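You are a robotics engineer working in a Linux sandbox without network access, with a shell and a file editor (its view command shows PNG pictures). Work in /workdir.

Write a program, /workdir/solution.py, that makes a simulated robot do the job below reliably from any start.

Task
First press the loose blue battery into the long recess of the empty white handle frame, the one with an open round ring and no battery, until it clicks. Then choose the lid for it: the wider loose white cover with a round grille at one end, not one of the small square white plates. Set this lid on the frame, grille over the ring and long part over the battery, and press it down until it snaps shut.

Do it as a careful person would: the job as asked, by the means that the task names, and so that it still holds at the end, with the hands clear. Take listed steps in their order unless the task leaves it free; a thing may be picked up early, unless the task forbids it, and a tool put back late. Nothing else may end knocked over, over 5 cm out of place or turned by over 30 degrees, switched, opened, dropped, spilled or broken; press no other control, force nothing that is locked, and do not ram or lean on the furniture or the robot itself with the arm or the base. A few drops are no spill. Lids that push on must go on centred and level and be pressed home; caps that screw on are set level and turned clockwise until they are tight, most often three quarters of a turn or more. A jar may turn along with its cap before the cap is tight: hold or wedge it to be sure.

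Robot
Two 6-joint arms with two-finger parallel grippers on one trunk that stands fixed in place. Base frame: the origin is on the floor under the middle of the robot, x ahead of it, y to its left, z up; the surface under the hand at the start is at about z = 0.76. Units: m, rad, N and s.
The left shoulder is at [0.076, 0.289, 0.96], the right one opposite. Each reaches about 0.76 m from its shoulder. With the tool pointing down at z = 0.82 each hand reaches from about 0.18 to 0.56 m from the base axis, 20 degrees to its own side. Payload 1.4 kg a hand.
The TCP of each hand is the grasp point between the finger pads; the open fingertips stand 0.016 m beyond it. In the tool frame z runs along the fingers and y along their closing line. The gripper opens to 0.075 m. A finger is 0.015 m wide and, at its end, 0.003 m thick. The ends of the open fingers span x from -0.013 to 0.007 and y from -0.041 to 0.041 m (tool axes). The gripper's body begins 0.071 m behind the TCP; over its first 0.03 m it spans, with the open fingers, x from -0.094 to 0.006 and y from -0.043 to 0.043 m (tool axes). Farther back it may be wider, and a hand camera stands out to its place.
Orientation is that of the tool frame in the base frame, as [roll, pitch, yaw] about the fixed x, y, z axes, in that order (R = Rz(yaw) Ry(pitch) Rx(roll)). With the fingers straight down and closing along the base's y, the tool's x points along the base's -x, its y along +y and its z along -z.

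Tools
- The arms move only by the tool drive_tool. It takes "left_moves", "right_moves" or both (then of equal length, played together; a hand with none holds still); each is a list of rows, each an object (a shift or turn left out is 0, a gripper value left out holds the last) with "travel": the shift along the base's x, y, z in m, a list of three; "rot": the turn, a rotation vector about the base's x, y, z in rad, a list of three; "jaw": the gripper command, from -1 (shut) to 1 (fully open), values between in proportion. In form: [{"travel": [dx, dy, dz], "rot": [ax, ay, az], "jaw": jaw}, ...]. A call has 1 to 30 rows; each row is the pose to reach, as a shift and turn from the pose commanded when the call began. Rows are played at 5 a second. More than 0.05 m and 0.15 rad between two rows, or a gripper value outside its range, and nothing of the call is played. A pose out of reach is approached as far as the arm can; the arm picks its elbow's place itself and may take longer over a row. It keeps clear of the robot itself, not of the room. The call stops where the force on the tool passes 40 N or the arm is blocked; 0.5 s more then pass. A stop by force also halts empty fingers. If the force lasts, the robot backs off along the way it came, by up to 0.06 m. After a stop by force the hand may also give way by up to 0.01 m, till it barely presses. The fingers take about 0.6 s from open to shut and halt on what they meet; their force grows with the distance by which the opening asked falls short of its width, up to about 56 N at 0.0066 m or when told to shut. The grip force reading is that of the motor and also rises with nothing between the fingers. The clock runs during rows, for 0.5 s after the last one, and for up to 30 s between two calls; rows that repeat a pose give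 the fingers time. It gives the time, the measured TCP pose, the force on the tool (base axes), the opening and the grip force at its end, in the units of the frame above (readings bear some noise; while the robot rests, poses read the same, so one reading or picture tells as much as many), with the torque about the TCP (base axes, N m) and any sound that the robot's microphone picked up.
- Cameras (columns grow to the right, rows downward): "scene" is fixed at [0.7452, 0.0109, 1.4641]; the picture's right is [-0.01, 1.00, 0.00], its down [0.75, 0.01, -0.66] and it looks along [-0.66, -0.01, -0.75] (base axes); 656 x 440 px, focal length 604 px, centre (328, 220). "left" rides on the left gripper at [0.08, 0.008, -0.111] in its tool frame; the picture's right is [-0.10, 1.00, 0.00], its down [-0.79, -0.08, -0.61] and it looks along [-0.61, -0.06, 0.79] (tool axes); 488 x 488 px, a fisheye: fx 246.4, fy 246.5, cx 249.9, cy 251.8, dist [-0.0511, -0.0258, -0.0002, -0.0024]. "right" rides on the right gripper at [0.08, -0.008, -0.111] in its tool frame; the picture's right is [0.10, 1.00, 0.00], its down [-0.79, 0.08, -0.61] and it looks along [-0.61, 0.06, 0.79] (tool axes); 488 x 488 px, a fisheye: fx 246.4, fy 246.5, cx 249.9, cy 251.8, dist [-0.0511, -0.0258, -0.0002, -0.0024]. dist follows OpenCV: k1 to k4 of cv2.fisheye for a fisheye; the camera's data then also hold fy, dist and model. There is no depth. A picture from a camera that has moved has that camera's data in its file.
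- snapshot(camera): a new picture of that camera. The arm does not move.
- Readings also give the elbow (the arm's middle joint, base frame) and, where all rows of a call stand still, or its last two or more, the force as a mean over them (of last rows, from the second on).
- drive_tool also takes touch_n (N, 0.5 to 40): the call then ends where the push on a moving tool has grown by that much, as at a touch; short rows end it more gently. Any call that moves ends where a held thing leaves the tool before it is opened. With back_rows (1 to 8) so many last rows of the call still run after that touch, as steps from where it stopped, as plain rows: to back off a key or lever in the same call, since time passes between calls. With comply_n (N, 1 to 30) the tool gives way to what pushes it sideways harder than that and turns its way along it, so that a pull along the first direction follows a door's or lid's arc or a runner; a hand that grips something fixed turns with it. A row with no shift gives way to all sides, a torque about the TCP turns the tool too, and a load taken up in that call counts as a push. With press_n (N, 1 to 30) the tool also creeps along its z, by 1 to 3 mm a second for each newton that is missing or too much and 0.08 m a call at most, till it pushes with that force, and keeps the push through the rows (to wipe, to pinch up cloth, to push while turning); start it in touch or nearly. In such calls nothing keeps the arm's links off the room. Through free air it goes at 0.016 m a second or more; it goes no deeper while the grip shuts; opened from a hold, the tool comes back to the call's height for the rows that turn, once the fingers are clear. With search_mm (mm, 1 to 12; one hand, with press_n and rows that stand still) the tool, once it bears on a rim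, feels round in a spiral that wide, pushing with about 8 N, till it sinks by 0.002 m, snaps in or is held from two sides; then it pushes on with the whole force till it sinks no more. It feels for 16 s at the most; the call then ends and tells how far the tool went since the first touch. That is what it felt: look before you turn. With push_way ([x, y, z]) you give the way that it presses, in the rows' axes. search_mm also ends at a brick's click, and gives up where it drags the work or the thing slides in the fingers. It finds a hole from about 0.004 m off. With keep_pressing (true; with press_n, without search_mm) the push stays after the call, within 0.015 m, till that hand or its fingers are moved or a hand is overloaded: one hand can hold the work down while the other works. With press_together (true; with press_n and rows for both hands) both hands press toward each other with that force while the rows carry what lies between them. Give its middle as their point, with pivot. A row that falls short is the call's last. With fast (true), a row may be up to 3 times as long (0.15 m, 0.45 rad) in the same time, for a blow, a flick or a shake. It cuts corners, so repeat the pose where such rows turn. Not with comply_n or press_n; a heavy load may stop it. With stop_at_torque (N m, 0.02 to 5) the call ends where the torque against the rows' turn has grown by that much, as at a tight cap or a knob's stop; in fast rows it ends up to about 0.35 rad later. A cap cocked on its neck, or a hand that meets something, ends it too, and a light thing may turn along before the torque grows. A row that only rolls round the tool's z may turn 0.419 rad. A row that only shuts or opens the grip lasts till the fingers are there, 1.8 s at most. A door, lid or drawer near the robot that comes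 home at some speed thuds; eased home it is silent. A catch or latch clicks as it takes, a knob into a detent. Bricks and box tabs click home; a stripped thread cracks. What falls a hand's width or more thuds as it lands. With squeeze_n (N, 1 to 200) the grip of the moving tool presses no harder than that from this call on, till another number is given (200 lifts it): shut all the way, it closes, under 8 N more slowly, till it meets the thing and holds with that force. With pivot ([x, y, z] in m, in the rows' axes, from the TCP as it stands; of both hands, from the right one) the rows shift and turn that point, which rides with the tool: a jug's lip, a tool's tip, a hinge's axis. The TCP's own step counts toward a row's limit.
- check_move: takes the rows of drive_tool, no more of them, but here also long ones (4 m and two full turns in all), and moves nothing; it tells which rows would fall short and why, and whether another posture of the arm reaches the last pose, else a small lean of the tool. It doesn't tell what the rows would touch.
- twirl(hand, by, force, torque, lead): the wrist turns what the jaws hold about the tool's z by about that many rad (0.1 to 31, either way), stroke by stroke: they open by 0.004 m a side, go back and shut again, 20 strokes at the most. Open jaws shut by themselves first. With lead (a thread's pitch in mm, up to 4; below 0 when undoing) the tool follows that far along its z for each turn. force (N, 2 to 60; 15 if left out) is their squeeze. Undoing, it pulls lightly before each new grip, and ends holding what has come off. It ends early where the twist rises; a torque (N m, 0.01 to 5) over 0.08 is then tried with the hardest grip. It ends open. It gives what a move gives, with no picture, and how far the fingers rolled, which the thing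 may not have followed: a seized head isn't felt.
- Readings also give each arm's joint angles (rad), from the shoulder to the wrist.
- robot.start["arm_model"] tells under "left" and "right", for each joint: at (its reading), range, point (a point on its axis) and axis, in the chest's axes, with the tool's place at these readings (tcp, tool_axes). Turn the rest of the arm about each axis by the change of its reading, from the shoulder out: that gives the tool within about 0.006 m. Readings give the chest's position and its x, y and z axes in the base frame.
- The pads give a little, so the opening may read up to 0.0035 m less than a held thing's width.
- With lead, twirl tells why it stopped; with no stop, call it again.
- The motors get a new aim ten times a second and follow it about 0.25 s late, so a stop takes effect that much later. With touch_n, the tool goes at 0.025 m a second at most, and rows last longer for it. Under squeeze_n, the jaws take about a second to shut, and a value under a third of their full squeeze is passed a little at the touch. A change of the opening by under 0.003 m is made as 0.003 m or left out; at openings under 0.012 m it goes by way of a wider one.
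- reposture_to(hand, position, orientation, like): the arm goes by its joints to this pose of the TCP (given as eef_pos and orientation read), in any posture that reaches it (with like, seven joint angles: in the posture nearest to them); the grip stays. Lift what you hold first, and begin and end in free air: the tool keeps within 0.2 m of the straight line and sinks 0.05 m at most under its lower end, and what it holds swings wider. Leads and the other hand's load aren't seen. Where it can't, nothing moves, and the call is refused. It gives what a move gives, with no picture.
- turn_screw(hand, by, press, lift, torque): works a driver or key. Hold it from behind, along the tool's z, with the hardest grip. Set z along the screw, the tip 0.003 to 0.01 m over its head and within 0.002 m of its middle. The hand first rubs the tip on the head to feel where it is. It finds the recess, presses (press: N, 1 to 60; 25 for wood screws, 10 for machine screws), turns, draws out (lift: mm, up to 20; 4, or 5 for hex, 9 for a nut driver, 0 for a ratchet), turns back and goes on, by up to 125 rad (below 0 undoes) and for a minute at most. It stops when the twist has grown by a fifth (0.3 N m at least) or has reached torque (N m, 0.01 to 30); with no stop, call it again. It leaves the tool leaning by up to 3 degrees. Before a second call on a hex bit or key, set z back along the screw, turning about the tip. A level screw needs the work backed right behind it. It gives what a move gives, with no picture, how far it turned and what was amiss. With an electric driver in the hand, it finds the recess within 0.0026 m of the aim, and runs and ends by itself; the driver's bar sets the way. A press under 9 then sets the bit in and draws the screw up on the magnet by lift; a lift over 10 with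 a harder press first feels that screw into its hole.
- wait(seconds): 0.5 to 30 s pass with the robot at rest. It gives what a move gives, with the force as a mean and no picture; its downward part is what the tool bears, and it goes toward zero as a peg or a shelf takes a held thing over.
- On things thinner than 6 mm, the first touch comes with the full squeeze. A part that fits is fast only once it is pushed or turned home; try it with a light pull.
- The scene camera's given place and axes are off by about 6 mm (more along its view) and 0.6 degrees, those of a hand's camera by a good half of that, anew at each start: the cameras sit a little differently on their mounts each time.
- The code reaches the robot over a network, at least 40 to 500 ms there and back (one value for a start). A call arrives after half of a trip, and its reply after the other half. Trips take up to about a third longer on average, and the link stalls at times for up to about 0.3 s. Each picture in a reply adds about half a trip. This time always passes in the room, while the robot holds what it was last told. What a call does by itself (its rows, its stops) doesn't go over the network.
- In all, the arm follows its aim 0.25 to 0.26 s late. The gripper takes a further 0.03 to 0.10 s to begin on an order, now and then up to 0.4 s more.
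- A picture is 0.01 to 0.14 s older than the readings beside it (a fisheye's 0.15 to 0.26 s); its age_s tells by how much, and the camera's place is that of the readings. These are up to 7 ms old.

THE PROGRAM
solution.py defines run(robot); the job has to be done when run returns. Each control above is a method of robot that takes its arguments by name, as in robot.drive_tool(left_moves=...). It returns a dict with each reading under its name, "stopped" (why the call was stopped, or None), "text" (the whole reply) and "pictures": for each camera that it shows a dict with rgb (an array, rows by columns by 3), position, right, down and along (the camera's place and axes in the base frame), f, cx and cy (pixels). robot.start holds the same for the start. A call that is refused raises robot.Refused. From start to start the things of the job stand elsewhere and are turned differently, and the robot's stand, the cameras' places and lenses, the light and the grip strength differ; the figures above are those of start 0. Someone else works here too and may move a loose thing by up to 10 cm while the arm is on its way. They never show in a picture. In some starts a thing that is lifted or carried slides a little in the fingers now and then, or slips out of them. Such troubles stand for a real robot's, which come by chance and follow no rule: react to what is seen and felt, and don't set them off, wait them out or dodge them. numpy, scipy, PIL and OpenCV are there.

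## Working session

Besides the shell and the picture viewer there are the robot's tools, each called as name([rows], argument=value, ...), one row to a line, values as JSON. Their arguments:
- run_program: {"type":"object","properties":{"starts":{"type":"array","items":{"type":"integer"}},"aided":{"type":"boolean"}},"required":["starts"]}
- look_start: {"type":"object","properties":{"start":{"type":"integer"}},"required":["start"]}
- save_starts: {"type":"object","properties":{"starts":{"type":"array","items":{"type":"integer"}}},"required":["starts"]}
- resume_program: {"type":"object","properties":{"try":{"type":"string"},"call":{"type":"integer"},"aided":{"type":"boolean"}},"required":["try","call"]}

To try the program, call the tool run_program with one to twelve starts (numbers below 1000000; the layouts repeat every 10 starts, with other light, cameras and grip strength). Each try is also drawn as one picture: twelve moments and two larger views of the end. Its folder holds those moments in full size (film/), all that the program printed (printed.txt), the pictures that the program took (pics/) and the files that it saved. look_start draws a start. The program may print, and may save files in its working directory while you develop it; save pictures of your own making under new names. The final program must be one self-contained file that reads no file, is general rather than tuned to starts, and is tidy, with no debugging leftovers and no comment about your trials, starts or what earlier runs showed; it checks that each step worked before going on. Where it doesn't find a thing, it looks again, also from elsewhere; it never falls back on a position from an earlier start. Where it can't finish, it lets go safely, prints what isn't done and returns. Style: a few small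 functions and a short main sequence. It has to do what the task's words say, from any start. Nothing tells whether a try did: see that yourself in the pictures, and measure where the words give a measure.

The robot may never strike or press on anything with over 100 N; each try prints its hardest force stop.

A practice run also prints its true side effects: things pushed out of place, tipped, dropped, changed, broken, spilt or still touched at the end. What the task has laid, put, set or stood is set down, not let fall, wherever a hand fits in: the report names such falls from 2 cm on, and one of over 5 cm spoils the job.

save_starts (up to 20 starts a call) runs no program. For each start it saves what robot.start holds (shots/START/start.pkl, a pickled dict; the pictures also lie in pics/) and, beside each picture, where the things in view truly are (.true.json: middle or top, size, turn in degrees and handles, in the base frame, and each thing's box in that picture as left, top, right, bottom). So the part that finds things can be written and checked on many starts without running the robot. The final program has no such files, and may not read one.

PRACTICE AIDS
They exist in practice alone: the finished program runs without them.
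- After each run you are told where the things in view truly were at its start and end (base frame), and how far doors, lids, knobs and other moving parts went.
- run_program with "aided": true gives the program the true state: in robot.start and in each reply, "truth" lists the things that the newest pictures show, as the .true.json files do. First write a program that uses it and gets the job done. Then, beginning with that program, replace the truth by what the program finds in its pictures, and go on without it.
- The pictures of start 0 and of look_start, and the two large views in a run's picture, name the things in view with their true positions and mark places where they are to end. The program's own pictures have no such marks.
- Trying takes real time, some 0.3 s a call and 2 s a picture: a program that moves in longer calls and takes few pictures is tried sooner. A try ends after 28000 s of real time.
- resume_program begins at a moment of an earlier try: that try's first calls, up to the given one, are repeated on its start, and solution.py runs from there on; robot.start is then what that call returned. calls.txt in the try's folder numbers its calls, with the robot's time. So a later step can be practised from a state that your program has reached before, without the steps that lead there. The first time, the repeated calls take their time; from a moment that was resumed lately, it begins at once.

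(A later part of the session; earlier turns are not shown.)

```bash
cd /workdir; ls dev; cat dev/mk.sh; cat dev/c4_steps.py
```

```text
a.npy
base.py
c1_geom.py
c2_parts.py
c3_arm.py
c4_steps.py
crop.py
dbg.py
e1.py
e10.py
e11.py
e12.py
e13.py
e14.py
e15.py
e16.py
e17.py
e18.py
e19.py
e2.py
e20.py
e21.py
e22.py
e22a.py
e22b.py
e23.py
e24.py
e25.py
e26.py
e27.py
e28.py
e29.py
e3.py
e30.py
e31.py
e32.py
e33.py
e34.py
e35.py
e4.py
e5.py
e6.py
e7.py
e8.py
e9.py
frame_fit.pkl
hooks.py
kin.py
lib.py
lid_fit.pkl
m1.py
mk.sh
models.py
o.sh
old
plot.py
rep.sh
show.py
sum.sh
t1.py
t10.py
t11.py
t12.py
t13.py
t14.py
t15.py
t16.py
t17.py
t18.py
t19.py
t2.py
t20.py
t21.py
t22.py
t23.py
t24.py
t3.py
t4.py
t5.py
t6.py
t7.py
t8.py
t9.py
vis.py
x.py
#!/bin/bash
# mk.sh exp.py [run call]
cd /workdir/dev; cat c1_geom.py c2_parts.py dbg.py hooks.py c3_arm.py c4_steps.py "$1" > ../solution.py
if [ -n "$2" ]; then python3 - "$2" "$3" >> ../solution.py <<'P'
import sys,glob,pickle,base64,zlib
a=sys.argv[1].split(':')
S=pickle.load(open(glob.glob(f'/workdir/runs/{int(a[0]):03d}_'+('start'+a[1] if a[1:] else '*')+'/states.pkl')[0],'rb'))
print('\nRESUME = pickle.loads(zlib.decompress(base64.b64decode(%r)))'%base64.b64encode(zlib.compress(pickle.dumps(S[int(sys.argv[2])]))))
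P
fi
python3 -m py_compile ../solution.py


# ---------------------------------------------------------------- finding the parts

def level(part, T):
    """The pose of a part that lies on the table where T has it."""
    flat = part.lying(0, 0, heading(T))
    return shift(*(apply(T, part.shape.middle) - apply(flat, part.shape.middle))[:2]) @ flat


def sight(arm, part, view=None, unsure=None):
    """Find a part on the table with a hand's camera, and correct the arm's readings so that it lies flat there."""
    view = view or arm.look()
    unsure = unsure if unsure is not None else doubt(15, 15, 0.5, 0.5) if part.blue else doubt(15, 15, 2, 2)
    seen, share = (None, 0) if part.at is None else track(view, part, part.at, unsure)
    other, other_share = detect(view, part) if share < 0.8 else (None, 0)
    if other_share > share + 0.1:
        seen = other
        if part.blue:   # either end may count as its head
            flip = part.at is not None and other[:3, 0] @ part.at[:3, 0] < 0
            seen = fit(view, part, level(part, other @ spin(z=np.pi * flip)), unsure)[0]
    elif share < 0.55:
        raise Trouble(f"the {part.name} isn't seen")
    print('     see', part.name, shares(), 'fix', fmt(gap(level(part, seen), seen)), '' if part.at is None else 'moved %s %.1f' % ((gap(part.at, level(part, seen))[:2] * 1000).round(1), gap(part.at, level(part, seen))[5] / DEG))  # DEV
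    part.at = level(part, seen)
    arm.correct(part.at @ inv(seen) @ view.T @ inv(arm.mount))


def park(arm):
    """Take a hand up and out to its own side."""
    place = shift(0.27, 0.36 * np.sign(arm.points[0, 1]), TABLE + 0.19) @ DOWN
    if norm(gap(arm.aim, place)[:3]) > 0.04:
        up = shift(z=max(TABLE + 0.11 - arm.pose()[2, 3], 0)) @ arm.pose()
        arm.go(*[up] * int(arm.room(up) > 0), place, pace=40 * MM)


def scout(arms, part):
    """Look for a part with each hand's camera from several places."""
    for (x, y), arm in product(((0.3, 0.25), (0.3, 0.06), (0.42, 0.24), (0.42, 0.06), (0.3, 0.38)), arms):
        arm.go(shift(x, y * np.sign(arm.points[0, 1]), TABLE + 0.13) @ spin(y=-10 * DEG) @ DOWN, pace=40 * MM)
        with suppress(Trouble):
            sight(arm, part)
        park(arm)
        if part.at is not None:
            return
    raise Trouble(f"the {part.name} wasn't found")


def overview(arms):
    for arm in arms:
        park(arm)
    return View(arms[0].call("snapshot", camera="scene")["pictures"]["scene"])


def find(arms, *parts):
    """Find parts anywhere: with the fixed camera, else with the hands'."""
    view = overview(arms)
    for part in parts:
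        seen, part.at = detect(view, part)[0], None
        if seen is None:
            scout(arms, part)
        else:   # from so far off, its direction is surer than its distance
            place, rest = apply(seen, part.shape.middle), apply(level(part, seen), part.shape.middle)
            ray = place - view.T[:3, 3]
            part.at = level(part, shift(*ray * (rest - place)[2] / ray[2]) @ seen)
        print('   find', part.name, detect.log[-3:], part.at[:2, 3].round(3)); detect.log.clear()  # DEV


def watch(arm, unsure=None):
    """See how the load sits in the hand and where the frame lies. Returns the load's pose on the frame."""
    view, part, guess = arm.look(), arm.load, arm.pose() @ arm.held
    apart = view if part.blue else view.without(FRAME.shape, FRAME.at, 7)
    T, share = track(apart, part, guess, doubt(8, 8, 6, 6))
    if not part.blue:   # little of the lid shows: unless it has clearly turned in the hand, take it that it hasn't
        T, share = best([track(apart, part, guess, doubt(8, 8, 0.2, 0.2)), (T, share - 0.15)])
    if share < 0.55:
        raise Trouble(f"the {part.name} isn't seen in the hand")
    arm.held = inv(arm.pose()) @ T
    sight(arm, FRAME, view.without(part.shape, T, 2), unsure)
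    print('     rel', fmt(gap(np.eye(4), inv(FRAME.at) @ arm.pose() @ arm.held)), 'hand', fmt(gap(DOWN, inv(arm.held))))  # DEV
    return inv(FRAME.at) @ arm.pose() @ arm.held


# ---------------------------------------------------------------- picking up and putting down

Hold = namedtuple("Hold", "pose wide width force cost")


def hold(x, z, yaw, wide, width, force, lean=0, aside=0, cost=0):
    """A hand's pose on a part, its opening before and in the grip, and how poor a choice it is (mm, degrees, N)."""
    T = shift(x * MM, 0, z * MM) @ spin(z=yaw * DEG) @ spin(y=-lean * DEG) @ DOWN @ shift(aside * MM, 0, -12.5 * MM)
    return Hold(T, wide * MM, width * MM, force, (cost + 0.4 * abs(lean)) * DEG)


BY_SIDES = [hold(-75, 7.5, yaw, 60, 35, 25, lean) for yaw in (0, 180) for lean in (0, 12)]
BY_DRUM = [hold(0, 36, yaw, 75, 59, 25, cost=10) for yaw in range(0, 360, 30)]
HOLDS = {
    BATTERY: [hold(0, 0, 180, 40, 17, 200, lean) for lean in (0, 8, 16, -8)],
    LID: [hold(0, 22.5, yaw, 75, 59, 20, lean, cost=0.3 * abs(abs(yaw) - 90))
          for yaw in (90, -90, 135, -135, 45, -45) for lean in (0, 8, 16)],
    FRAME: BY_SIDES + [hold(-38, 11.5, yaw, 52, 33, 20, -20, aside=2) for yaw in (90, -90)],
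    FAN: BY_SIDES + BY_DRUM}
BY_TAIL = [hold(-112, 7, 180, 60, 35, 200, lean) for lean in (0, 8, 16)]


def plan(arms, holds, *routes, in_order=False):
    """The arm, hold and route with most room in the joints for moving a part."""
    options = []
    for (rank, route), arm, grip in product(enumerate(routes), arms, holds):
        poses = [T @ grip.pose for T in (shift(z=0.065) @ route[0], *route, shift(z=0.04) @ route[-1])]
        room = min(map(arm.room, poses))
        if room > 7 * DEG:
            options.append((rank * in_order + grip.cost - room, arm, grip, route, poses))
    for cost, arm, grip, route, poses in sorted(options, key=lambda option: option[0]):
        if arm.can([shift(z=-8 * MM) @ T for T in poses]):
            print('   plan', arm.side, 'cost %.0f' % (cost / DEG), fmt(gap(DOWN, grip.pose)))  # DEV
            return arm, grip, route
    raise Trouble("no hand can make the move")


def pick(arm, part, grip):
    """Come down on a part in stages, following it if it isn't where it was, and grip it."""
    arm.open(grip.wide)
    for patience in 1, 1.5, 2, 2.5:
        for height, bound in (0.065, 0.03), (0.028, 0.008), (0.0, 0.004):
            expected = part.at
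            (arm.go if height > 0.05 else arm.steer)(shift(z=height) @ part.at @ grip.pose)
            sight(arm, part)
            if norm(gap(expected, part.at) * [1, 1, 0, 0, 0, 0.05]) > patience * bound:
                arm.slide([0, 0, 0.065 - height])
                break
        else:
            part.mark_home()
            arm.grip(0, grip.force)
            if abs(arm.opening() - grip.width) > 0.18 * grip.width:
                raise Trouble(f"the fingers didn't close on the {part.name}")
            arm.load, arm.held = part, inv(arm.pose()) @ part.at
            return
    raise Trouble(f"the hand didn't get to the {part.name}")


def carry(arm, *poses, pace=20 * MM):
    """Take the load through these poses."""
    width = arm.opening()
    arm.go(*(T @ inv(arm.held) for T in poses), pace=pace)
    if arm.opening() < 0.6 * width:
        raise Trouble(f"the {arm.load.name} slipped out")


def put(arm, T):
    """Set the load down at a pose on the table, let go and rise."""
    carry(arm, shift(z=0.012) @ T)
    arm.steer(shift(z=-0.003) @ T @ inv(arm.held))
    release(arm)


def release(arm):
    arm.open()
    arm.go(arm.pose() @ shift(z=-0.05))


def bring(arm, place):
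    """Steer the load to a pose on the frame, and see where it has got to."""
    arm.steer(FRAME.at @ place @ inv(arm.held))
    return watch(arm, None if arm.load.blue else doubt(15, 0.4, 0.2, 2))   # the lid hides too much to judge height


def line_up(arm, place):
    for _ in range(3):
        off = gap(place, bring(arm, place))
        if abs(off[0]) < 2.5 * MM and abs(off[1]) < 2 * MM:
            return


# ---------------------------------------------------------------- the work place

def placed(middle, yaw):
    """The frame's pose with its middle at a place on the table."""
    return FRAME.lying(*middle[:2], yaw) @ shift(-FRAME.shape.middle[0])


def middle(T):
    return apply(T, FRAME.shape.middle)[:2]


def near(A, B, distance, angle):
    return norm(middle(A) - middle(B)) < distance and abs(gap(A, B)[5]) < angle * DEG


BENCH = placed((0.35, 0), np.pi)   # ring toward the robot: both hands reach all of the frame here


def free_bench(*parts):
    """The bench, shifted aside as far as these parts are in the way."""
    others = np.concatenate([apply(part.at, part.shape.quads[:, 0])[:, :2] for part in parts])
    benches = [shift(x, y) @ BENCH for x in (0, -0.03) for y in (0, 0.02, -0.02, 0.04, -0.04)]
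    return max(benches, key=lambda T: min(norm(others - middle(T), axis=1).min(), 0.1))


def move(arms, part, goal, bench):
    """Take the frame to a pose on the table. It is turned on the bench, in several goes if need be."""
    for _ in range(3):
        start, yaw = part.at, heading(part.at)
        ends = [goal] + [placed(middle(bench), yaw + gap(start, goal)[5] * share) for share in (0.5, 0)]
        routes = ([start, placed(middle(bench), yaw), placed(middle(bench), heading(end)), end] for end in ends)
        arm, grip, route = plan(arms, HOLDS[part], *routes, in_order=True)
        pick(arm, part, grip)
        bias = np.clip(middle(part.at) - middle(start), -0.02, 0.02)   # of this arm against the fixed camera
        carry(arm, *(shift(z=0.016) @ T for T in (part.at, *route[1:-1])))
        put(arm, shift(*bias) @ route[-1])
        find(arms, part)
        if near(part.at, goal, 0.03, 15):
            return
    raise Trouble(f"the {part.name} didn't get to its place")


def to_bench(arms, *others):
    if not near(FRAME.at, BENCH, 0.06, 20):
        bench = free_bench(*others)
        move(arms, FRAME, bench, bench)


# ---------------------------------------------------------------- the battery

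def cell(x, z, dip=4.5):
    """A pose of the battery on the frame, in mm, with its end toward the frame's tail dipped."""
    return shift(x * MM, 0, z * MM) @ spin(y=-dip * DEG)


def take(arms, part, place, lift):
    """Pick a part up and bring it to a pose above the frame. Returns the arm that holds it."""
    starts = (part.at, part.at @ spin(z=np.pi))[:1 + part.blue]
    arm, grip, (part.at, _) = plan(arms, HOLDS[part], *([start, FRAME.at @ place] for start in starts))
    if part.blue and norm(apply(inv(FRAME.at), part.at[:3, 3])[:2] * [1, 3] + [0.085, 0]) < 0.04:
        grip = grip._replace(wide=0.022)   # it lies between the frame's walls
    pick(arm, part, grip)
    arm.steer(shift(z=lift) @ arm.pose())
    carry(arm, FRAME.at @ place @ inv(arm.held) @ shift(-0.04) @ arm.held, pace=30 * MM)   # not hiding the frame
    watch(arm)
    return arm


def lay_battery(arm):
    """Lower the battery into the recess tail end first, draw it against the wall there and let go."""
    bring(arm, cell(-82, 33))
    line_up(arm, cell(-82, 28))
    at = bring(arm, cell(-82, 21))
    for _ in range(3):
        before, x = FRAME.at, at[0, 3]
        at = bring(arm, cell(-90.5, 20))
        dragged = (inv(before) @ FRAME.at)[0, 3] < -1.5 * MM
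        if dragged and (at[0, 3] < -86 * MM or abs(at[0, 3] - x) < MM):
            break
    if at[2, 3] > 18.5 * MM:
        bring(arm, cell(at[0, 3] / MM - 1, 17.5, 3))
    for _ in range(4):
        arm.open(0.022)
        if arm.opening() > 0.0213:
            break
        arm.grip(0)   # the fingers are jammed between the frame's walls
        arm.steer(shift(z=0.003) @ arm.pose())
    arm.steer(shift(z=0.02) @ arm.pose())


def press_battery(arm):
    """Press on the battery's middle with the fingertips, harder and harder till it clicks."""
    arm.open(0.010)
    hand = pose((inv(FRAME.at) @ arm.pose())[:3, :3]) @ shift(-0.003, 0, -0.016)
    for height in 33, 27:
        arm.steer(FRAME.at @ cell(-87, height, 0) @ hand)
        sight(arm, FRAME)
    arm.steer(FRAME.at @ cell(-87, 20, 0) @ hand)
    for _ in range(10):
        if not Arm.snapped:
            arm.slide([0, 0, -0.006], pace=4 * MM, rest=2)
    arm.slide([0, 0, -0.008], pace=4 * MM, rest=2)
    arm.go(shift(z=0.04) @ arm.pose())


def fit_battery(arms):
    find(arms, FRAME, BATTERY, LID)
    FRAME.mark_home()
    to_bench(arms, BATTERY, LID)
    arm = take(arms, BATTERY, cell(-82, 42), 0.03)
    lay_battery(arm)
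    press_battery(arm)
    if not Arm.snapped:
        raise Trouble("the battery didn't click")


# ---------------------------------------------------------------- the lid

def over(x, z, dip=18):
    """A pose of the lid on the frame, in mm from its seat, with the grille's end dipped."""
    return shift(x * MM, 0, (SEAM + z) * MM) @ spin(y=dip * DEG)


def lay_lid(arm):
    """Lower the lid, grille first, beyond the ring, draw it back till its rim hooks the ring, level it and let go."""
    bring(arm, over(10, 27))
    line_up(arm, over(10, 21))
    bring(arm, over(10, 13))
    for place in over(10, 6), over(0, 6), over(-7, 6), over(-7, 2, 12), over(-7, -1, 6), over(-7, -3, 0):
        arm.steer(FRAME.at @ place @ inv(arm.held))
    FAN.at = FRAME.at
    release(arm)
    park(arm)


def pinch_lid(holder, pincher):
    """Lift the covered frame by its tail, lean it toward the other hand, and press the lid home between its fingers."""
    _, grip, _ = plan([holder], BY_TAIL, [FAN.at, BENCH])
    pincher.open(0.075)
    pick(holder, FAN, grip)
    raised = shift(z=0.042) @ BENCH
    leaning = raised @ shift(z=SEAM * MM) @ spin(x=45 * DEG) @ shift(z=-SEAM * MM)
    carry(holder, shift(z=0.03) @ FAN.at, raised, leaning)
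    across = shift(-0.047, 0, SEAM * MM) @ spin(x=-90 * DEG) @ spin(z=np.pi) @ DOWN
    T = holder.pose() @ holder.held @ shift(z=0.007)
    pincher.go(T @ across @ shift(z=-0.1), T @ across @ shift(z=-0.055))
    view = pincher.look()
    seen, share = best(fit(view, part, T @ shift(z=z * MM), doubt(15, 15, 3, 3))
                       for part in map(covered, (0, 3, 6, 9)) for z in range(-27, 28, 9))
    note('fit', view=view, part=FAN, T=seen, share=share)  # DEV
    print('     side', shares(), fmt(gap(shift(-0.047), inv(T) @ seen @ shift(-0.047))))  # DEV
    if share < 0.5:
        FAN.at = shift(y=0.12) @ BENCH   # the frame may have fallen: what is left has to go down beside it
        raise Trouble("the lid isn't seen on the frame")
    pincher.go(seen @ across @ shift(z=-0.04), seen @ across @ shift(z=-0.003), pace=15 * MM)
    pincher.grip(0)
    if not Arm.snapped:   # a lighter hold on the tail leaves the lid freer to sink
        holder.grip(0, 10)
        holder.grip(0)
    release(pincher)
    park(pincher)
    carry(holder, shift(z=0.03) @ BENCH)
    put(holder, BENCH)


def take_lid_off(arms):
    find(arms, FAN)
    arm, grip, _ = plan(arms, BY_DRUM, [FAN.at, LID.home])
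    pick(arm, FAN, grip)
    arm.load, arm.held, FAN.at = LID, arm.held @ over(0, 0, 0), None
    set_aside(arm, back=True)


def fit_lid(arms):
    if FAN.at is not None and not detect(overview(arms), FRAME)[1]:
        take_lid_off(arms)
    find(arms, FRAME, LID)
    to_bench(arms, LID)
    lay_lid(take(arms, LID, over(10, 35), 0.036))
    pinch_lid(*arms)
    if not Arm.snapped:
        raise Trouble("the lid didn't snap")


def put_back(arms):
    find(arms, FAN)
    if not near(FAN.at, FRAME.home, 0.03, 15):
        move(arms, FAN, FRAME.home, BENCH)


# ---------------------------------------------------------------- the job

def prepare(arms):
    """Take the hands aside and calibrate their cameras where nothing lies behind the fingertips."""
    for arm in arms:
        park(arm)
        for _ in range(3):
            if arm.calibrate():
                break
            print('     calibration again')  # DEV
            arm.slide([0.02, -0.03 * np.sign(arm.points[0, 1]), 0])


def set_aside(arm, back):
    """Put the load down, back where it came from or right here."""
    part = arm.load
    place = here = level(part, arm.pose() @ arm.held)
    if back:
        place = part.home if part in (BATTERY, LID) else part.at
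        carry(arm, shift(z=0.04) @ here, shift(z=0.04) @ place)
    put(arm, place)


def let_go(arms, failures):
    """Set down whatever is held and take the hands away, the empty one first."""
    for arm in sorted(arms, key=lambda arm: arm.load is not None):
        for back in True, False:
            with suppress(*failures):
                if arm.load and arm.opening() > 0.008:
                    set_aside(arm, back)
        for step in release, park:
            with suppress(*failures):
                if arm.pose()[2, 3] < TABLE + 0.15:
                    step(arm)


def achieve(arms, step, failures):
    """Try a step till it has worked: till it ends well, or its snap has been heard."""
    Arm.snapped = False
    for _ in range(6):
        try:
            step(arms)
            return True
        except failures as trouble:
            print(f"Trouble: {trouble}.")
            import traceback, sys; traceback.print_exc(file=sys.stdout) if not isinstance(trouble, Trouble) else None  # DEV
            let_go(arms, failures)
            if Arm.snapped:
                return True
    return False
```

```bash
cd /workdir; cat dev/c1_geom.py dev/c2_parts.py
```

```text
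import copy
from collections import namedtuple
from contextlib import suppress
from itertools import product

import cv2
import numpy as np
from numpy.linalg import inv, norm
from scipy.ndimage import map_coordinates
from scipy.spatial.transform import Rotation

MM, DEG = 1e-3, np.pi / 180
TABLE = 0.76
WORK_AREA = (0.12, 0.62), (-0.44, 0.44)


# ---------------------------------------------------------------- poses (4 x 4 matrices)

def pose(R=np.eye(3), p=(0, 0, 0)):
    T = np.eye(4)
    T[:3, :3], T[:3, 3] = R, p
    return T


def turn(w):
    return cv2.Rodrigues(np.array(w, float))[0]


def shift(x=0.0, y=0.0, z=0.0):
    return pose(p=(x, y, z))


def spin(x=0.0, y=0.0, z=0.0):
    return pose(turn((x, y, z)))


def apply(T, points):
    return np.asarray(points) @ T[:3, :3].T + T[:3, 3]


def gap(A, B):
    """Shift and rotation vector that lead from pose A to pose B."""
    return np.r_[B[:3, 3] - A[:3, 3], Rotation.from_matrix(B[:3, :3] @ A[:3, :3].T).as_rotvec()]


def heading(T):
    return np.arctan2(T[1, 0], T[0, 0])


def unit(v):
    return v / (norm(v, axis=-1, keepdims=True) + 1e-12)


DOWN = spin(y=np.pi)


# ---------------------------------------------------------------- pictures

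def sample(image, uv):
    return map_coordinates(image, [uv[..., 1], uv[..., 0]], order=1)


def greenness(rgb):
    return rgb @ np.float32([-0.5, 1, -0.5])


def blueness(rgb):
    return rgb @ np.float32([-0.62, -0.62, 0.88]) - 8


class View:
    """A picture with its lens and the camera's pose T."""

    def __init__(self, pic):
        self.rgb = pic["rgb"].astype(np.float32)
        self.light = self.rgb.mean(-1)
        self.mat = greenness(self.rgb) > 0.1 * self.light + 3
        self.light /= np.median(self.light[self.mat])   # 1 is the mat's usual brightness
        axes = np.array([pic["right"], pic["down"], pic["along"]]).T
        self.T = pose(Rotation.from_matrix(axes).as_matrix(), pic["position"])
        self.f, self.c = np.array([pic["f"], pic.get("fy", pic["f"])]), np.array([pic["cx"], pic["cy"]])
        self.lens = [*pic["dist"][::-1], 1] if pic.get("model") == "fisheye" else None
        self.clear = np.ones(self.rgb.shape[:2], np.uint8)
        if self.lens:
            v, u = np.indices(self.clear.shape)
            self.clear[np.hypot(u - self.c[0], v - self.c[1]) > 0.975 * self.f[0]] = 0

    def without(self, shape, T, margin):
        """This view with a shape's place, and so many pixels round it, left out."""
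        view = copy.copy(self)
        view.clear = self.clear * (1 - cv2.dilate(shape.mask(self, inv(self.T) @ T), np.ones((2 * margin + 1,) * 2)))
        return view

    def project(self, P):
        r = np.hypot(P[..., 0], P[..., 1]) + 1e-12
        if self.lens:
            angle = np.minimum(np.arctan2(r, P[..., 2]), 1.35)
            d = angle * np.polyval(self.lens, angle ** 2)
        else:
            d = r / np.maximum(P[..., 2], 0.01)
        return P[..., :2] * (d / r)[..., None] * self.f + self.c

    def rays(self, uv):
        m = (uv - self.c) / self.f
        angle = d = norm(m, axis=-1, keepdims=True) + 1e-12
        for _ in range(10):
            angle = d / np.polyval(self.lens, angle ** 2) if self.lens else np.arctan(d)
        return np.concatenate([m * np.sin(angle) / d, np.cos(angle)], -1)


# ---------------------------------------------------------------- shapes of the parts (built in mm)

def path(corners, steps):
    """A closed outline through the corners, each side cut into so many steps."""
    corners = np.array(corners, float)
    return np.concatenate([np.linspace(a, b, n, endpoint=False)
                           for a, b, n in zip(corners, np.roll(corners, -1, 0), steps)])


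def revolve(profile, n=60):
    (r, z), a = profile.T, np.linspace(0, 2 * np.pi, n + 1)[:, None]
    return np.stack([r * np.cos(a), r * np.sin(a), z + 0 * a], -1)


def extrude(profile, x0, x1, n):
    rings = [np.c_[np.full(len(profile), x), profile] for x in np.linspace(x0, x1, n + 1)]
    return np.array([0 * rings[0] + rings[0].mean(0), *rings, 0 * rings[0] + rings[-1].mean(0)])


class Shape:
    """A surface of quads, made of swept grids, that knows its outline in a view."""

    def __init__(self, *grids, bare_ends=False):
        quads, ends, pairs = [], [], []
        for g in grids:
            g, h = g * MM, np.roll(g, -1, 1) * MM
            q = np.stack([g[:-1], g[1:], h[1:], h[:-1]], 2)
            face = sum(map(len, quads)) + np.arange(q[..., 0, 0].size).reshape(q.shape[:2])
            q = q.reshape(-1, 4, 3)
            outward = (np.cross(q[:, 2] - q[:, 0], q[:, 3] - q[:, 1]) * q.mean(1)).sum() > 0
            quads.append(q if outward else q[:, ::-1])
            for a, b, i, j in (g[:-1], g[1:], face, np.roll(face, 1, 1)), (g[1:-1], h[1:-1], face[:-1], face[1:]):
                ends.append(np.stack([a, b], 2).reshape(-1, 2, 3))
                pairs.append(np.c_[i.ravel(), j.ravel()])
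        self.quads, self.ends, self.pairs = map(np.concatenate, (quads, ends, pairs))
        q = self.quads
        self.normals = unit(np.cross(q[:, 2] - q[:, 0], q[:, 3] - q[:, 1]))
        self.shown = ~(bare_ends & (abs(self.normals[:, 0]) > 0.9))
        self.middle = (q.min((0, 1)) + q.max((0, 1))) / 2

    def facing(self, T):
        return self.shown & (((inv(T)[:3, 3] - self.quads.mean(1)) * self.normals).sum(1) > 0)

    def mask(self, view, T, zoom=1):
        return paint(view.project(apply(T, self.quads[self.facing(T)])) * zoom, np.multiply(view.clear.shape, zoom))

    def outline(self, view, T):
        """Points of the outline: on the shape, in the picture, their outward normals and weights."""
        sides = self.facing(T)[self.pairs]
        rim = np.flatnonzero(sides[:, 0] != sides[:, 1])
        P = self.ends[rim].mean(1)
        uv = view.project(apply(T, P))
        along = np.diff(view.project(apply(T, self.ends[rim])), axis=1)[:, 0]
        n = unit(along[:, ::-1] * [1, -1])
        out = view.project(apply(T, P + MM * self.normals[self.pairs[rim]].sum(1))) - uv
        n *= np.sign((n * out).sum(1))[:, None]
        inside = self.mask(view, T, 2)
        free = sample(inside, 2 * (uv + 1.2 * n)) + sample(inside, 2 * (uv + 3.5 * n)) == 0
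        self.rim = rim[free]  # DEV
        return P[free], uv[free], n[free], np.minimum(norm(along[free], axis=1) / 5, 1)


def paint(polygons, size):
    mask = np.zeros(size, np.uint8)
    for corners in np.round(polygons * 16).astype(np.int32):
        cv2.fillConvexPoly(mask, corners, 1, shift=4)
    return mask


def shell(half, rim, corner, back):
    """Cross-section of half a handle: open at the height rim, with rounded corners toward its back."""
    a = np.linspace(0, np.pi / 2, 6)
    rise = corner[1] * np.sign(rim - back)
    side = np.r_[np.c_[half - corner[0] * (1 - np.sin(a)), back + rise * (1 - np.cos(a))], [[half, rim]]]
    return path([*side, *side[::-1] * [-1, 1]], [1] * 6 + [12] + [1] * 6 + [6])


class Part:
    def __init__(self, name, shape, rest, least, blue=False):
        self.name, self.shape, self.rest, self.blue = name, shape, rest, blue
        self.least = least  # the least shares of its outline and of its area that a picture has to match
        self.at = None      # its pose when it was last seen
        self.home = None    # where it lay before the robot moved it

    def mark_home(self):
        self.home = self.at if self.home is None else self.home

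    def lying(self, x, y, yaw):
        return shift(x, y, TABLE) @ spin(z=yaw) @ self.rest

    def cover(self, view):
        """+1 where the picture has this part's colour, -1 where it has the mat's, else 0."""
        own = blueness(view.rgb) > 0 if self.blue else ~view.mat & (view.light > 0.8)
        return (own.astype(np.float32) - (view.mat & ~own)) * view.clear


def covered(gape):
    """The frame with the lid on it, so many mm above its seat."""
    shape = Shape(*FRAME_GRIDS, *(grid + [0, 0, SEAM + gape] for grid in LID_GRIDS))
    return Part("covered frame", shape, np.eye(4), (0.55, 0.7))


# The frame's and the lid's origins lie on the ring's axis, and x points from the handle's tail to the ring.
SEAM = 13.6   # the height at which the lid meets the frame
FRAME_GRIDS = (revolve(path([(22.8, 9.5), (27.4, 9.5), (26.8, 17.5), (22.8, 17.5)], [1, 2, 1, 2])),
               extrude(shell(17.5, SEAM, (8.2, 11.5), 0), -130, -23, 40))
LID_GRIDS = (revolve(path([(0.1, 0), (29.7, 0), (30.3, 34.3), (29.1, 35.3), (0.1, 35.3)], [1, 12, 1, 1, 1])),
             extrude(shell(17.8, 0, (10, 10), 14), -127, -22, 40),
             extrude(path([(-10.8, 10), (10.8, 10), (10.8, 14), (-10.8, 14)], [8, 1, 8, 1]), -131, -125, 2))
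FRAME = Part("frame", Shape(*FRAME_GRIDS), np.eye(4), (0.75, 0.4))
LID = Part("lid", Shape(*LID_GRIDS), shift(z=13 * MM) @ spin(y=-6 * DEG), (0.65, 0.65))
FAN = covered(0)
BATTERY = Part("battery", Shape(extrude(revolve(np.array([[9.2, 0]]), 32)[:-1, 0, :2], -33.5, 33.5, 26), bare_ends=True),
               shift(z=9 * MM), (0.72, 0.6), blue=True)


# ---------------------------------------------------------------- fitting shapes to pictures

def find_edges(view, part, uv, n, reach):
    """How far along each normal the part's colour ends, and where such an edge was found."""
    t = np.arange(-reach - 3, reach + 3.01, 0.5)
    xy = uv[:, None] + t[None, :, None] * n[:, None]
    colour, clear = np.stack([sample(c, xy) for c in cv2.split(view.rgb)], -1), sample(view.clear, xy)
    level = colour - 0.8 * colour.mean(-1, keepdims=True) if part.blue else greenness(colour)[..., None]
    k = np.arange(6, len(t) - 6)
    (inner, outer), (within, without) = ([np.mean([a[:, k + side * j] for j in (3, 4, 5)], 0) for side in (-1, 1)]
                                         for a in (level, colour))
    if part.blue:
        good = (blueness(within) > 0) & (blueness(without) < 0.5 * blueness(within))
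    else:
        good = ((outer - inner > 9) & (inner < 0.45 * outer))[..., 0] & (within.mean(-1) > 40)
    good &= (clear[:, k - 3] > 0) & (clear[:, k + 5] > 0)
    rise = (sum(level[:, k + j] - level[:, k - j] for j in (1, 2, 3, 4)) * unit(outer - inner)).sum(-1)
    score = good * rise * (1 - 0.3 * abs(t[k]) / reach)
    i, peak = np.arange(len(uv)), score.argmax(1)
    low, step = inner[i, peak], (outer - inner)[i, peak]
    beyond = ((level[i[:, None], k[peak, None] + np.arange(-3, 4)].sum(1) - 7 * low) * step).sum(1)
    return t[k[peak]] + (3.5 - beyond / np.maximum((step * step).sum(1), 1)) / 2, score[i, peak] > 0


def slopes(view, points, n, centre):
    """How far outline points move along their normals as the part shifts and turns about centre."""
    at = view.project(points)
    G = np.stack([((view.project(points + 1e-5 * d) - at) * n).sum(1) / 1e-5 for d in np.eye(3)], 1)
    return np.c_[G, np.cross(points - centre, G)], at


def doubt(across, up, tilt, yaw):
    """How unsure a guess is (mm, degrees)."""
    return np.array([across * MM, across * MM, up * MM, tilt * DEG, tilt * DEG, yaw * DEG])


def fit(view, part, guess, unsure, reaches=(12, 8, 5, 3, 2, 2)):
    """The part's pose near guess that suits the picture best, and the share of its outline that agrees."""
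    middle = shift(*part.shape.middle)
    T = start = inv(view.T) @ guess @ middle
    axes = np.kron(np.eye(2), view.T[:3, :3])
    prior = axes.T @ np.diag(1 / np.square(unsure)) @ axes
    for reach in reaches:
        P, uv, n, weight = part.shape.outline(view, T @ inv(middle))
        offset, found = find_edges(view, part, uv, n, reach)
        telling = found | part.blue | (sample(view.light, uv + 2 * n) > 0.6)   # in deep shade a missing edge says little
        in_view = (weight * np.where(telling, 1, 0.3))[sample(view.clear, uv + 2 * n) > 0].sum()
        if found.sum() < 12:
            return guess, 0.0
        P, goal, n, weight = P[found] - middle[:3, 3], (uv + offset[:, None] * n)[found], n[found], weight[found]
        for _ in range(4):
            J, at = slopes(view, apply(T, P), n, T[:3, 3])
            if part.blue:   # the battery looks the same however it rolls
                J[:, 3:] -= np.outer(J[:, 3:] @ T[:3, 0], T[:3, 0])
            miss = ((goal - at) * n).sum(1)
            w = weight / (1 + (miss / (0.2 * reach)) ** 2) / (0.35 * reach) ** 2
            step = np.linalg.solve(J.T @ (J * w[:, None]) + prior, J.T @ (w * miss) + prior @ gap(T, start))
            T = pose(turn(step[3:]) @ T[:3, :3], T[:3, 3] + step[:3])
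    fit.last = dict(e=part.shape.rim[found], goal=goal, nn=n, w=weight, r=miss, seen=in_view)  # DEV
    return view.T @ T @ inv(middle), weight[abs(miss) < 1].sum() / max(in_view, 15)


def best(fits):
    return max(fits, key=lambda result: result[1])


def track(view, part, guess, unsure):
    """Like fit, but from several guesses if the first doesn't lead to a good match."""
    T, share = fit(view, part, guess, unsure, (8, 5, 3, 2, 2))
    if share < 0.88:
        nearby = [shift(*d) @ guess for d in np.r_[np.zeros((1, 3)), np.eye(3), -np.eye(3)] * np.minimum(unsure[:3], 8 * MM)]
        T, share = best([(T, share)] + [fit(view, part, near, unsure) for near in nearby])
    note('fit', view=view, part=part, T=T, share=share)  # DEV
    return T, share


def candidates(view, part, cell=2 * MM, count=3):
    """Likely resting poses, by matching the part's footprint to the picture laid flat on the table."""
    x, y = np.meshgrid(*(np.arange(a - 0.09, b + 0.09, cell) for a, b in WORK_AREA))
    middle = apply(part.rest, part.shape.middle)
    uv = view.project(apply(inv(view.T), np.stack([x, y, 0 * x + TABLE + middle[2]], -1)))
    flat = cv2.remap(part.cover(view), uv.astype(np.float32), None, cv2.INTER_LINEAR)
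    yaws, scores = np.arange(0, 180 if part.blue else 360, 8) * DEG, []
    for yaw in yaws:
        corners = apply(spin(z=yaw), apply(part.rest, part.shape.quads) - middle)
        foot = paint(corners[..., :2] / cell + 50, (101, 101)).astype(np.float32)
        around = cv2.dilate(foot, np.ones((9, 9))) - foot
        scores.append(cv2.filter2D(flat, -1, foot / foot.sum() - around / around.sum(), borderType=0))
    scores = np.array(scores)
    for _ in range(count):
        k, i, j = np.unravel_index(scores.argmax(), scores.shape)
        if scores[k, i, j] < 0.7:
            return
        yield part.lying(x[i, j], y[i, j], yaws[k]) @ shift(*-middle[:2])
        scores[np.cos(yaws - yaws[k]) > 0, max(i - 25, 0):i + 25, max(j - 25, 0):j + 25] = 0


def detect(view, part):
    """The part's pose, looked for in the whole picture, and the share of its outline that agrees; else None and 0."""
    found = [(None, 0)]
    for guess in candidates(view, part):
        T, share = fit(view, part, guess, doubt(20, 20, 4, 4), (12, 10, 8, 5, 3, 2))
        body = part.shape.mask(view, inv(view.T) @ T)
        filled = (part.cover(view) * body).sum() / max(body.sum(), 1)
        detect.log.append((round(float(share), 2), round(float(filled), 2)))  # DEV
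        if share > part.least[0] and filled > part.least[1] and abs(T[2, 3] - guess[2, 3]) < 45 * MM:
            found.append((T, share))
    return best(found)


detect.log = []  # DEV
```

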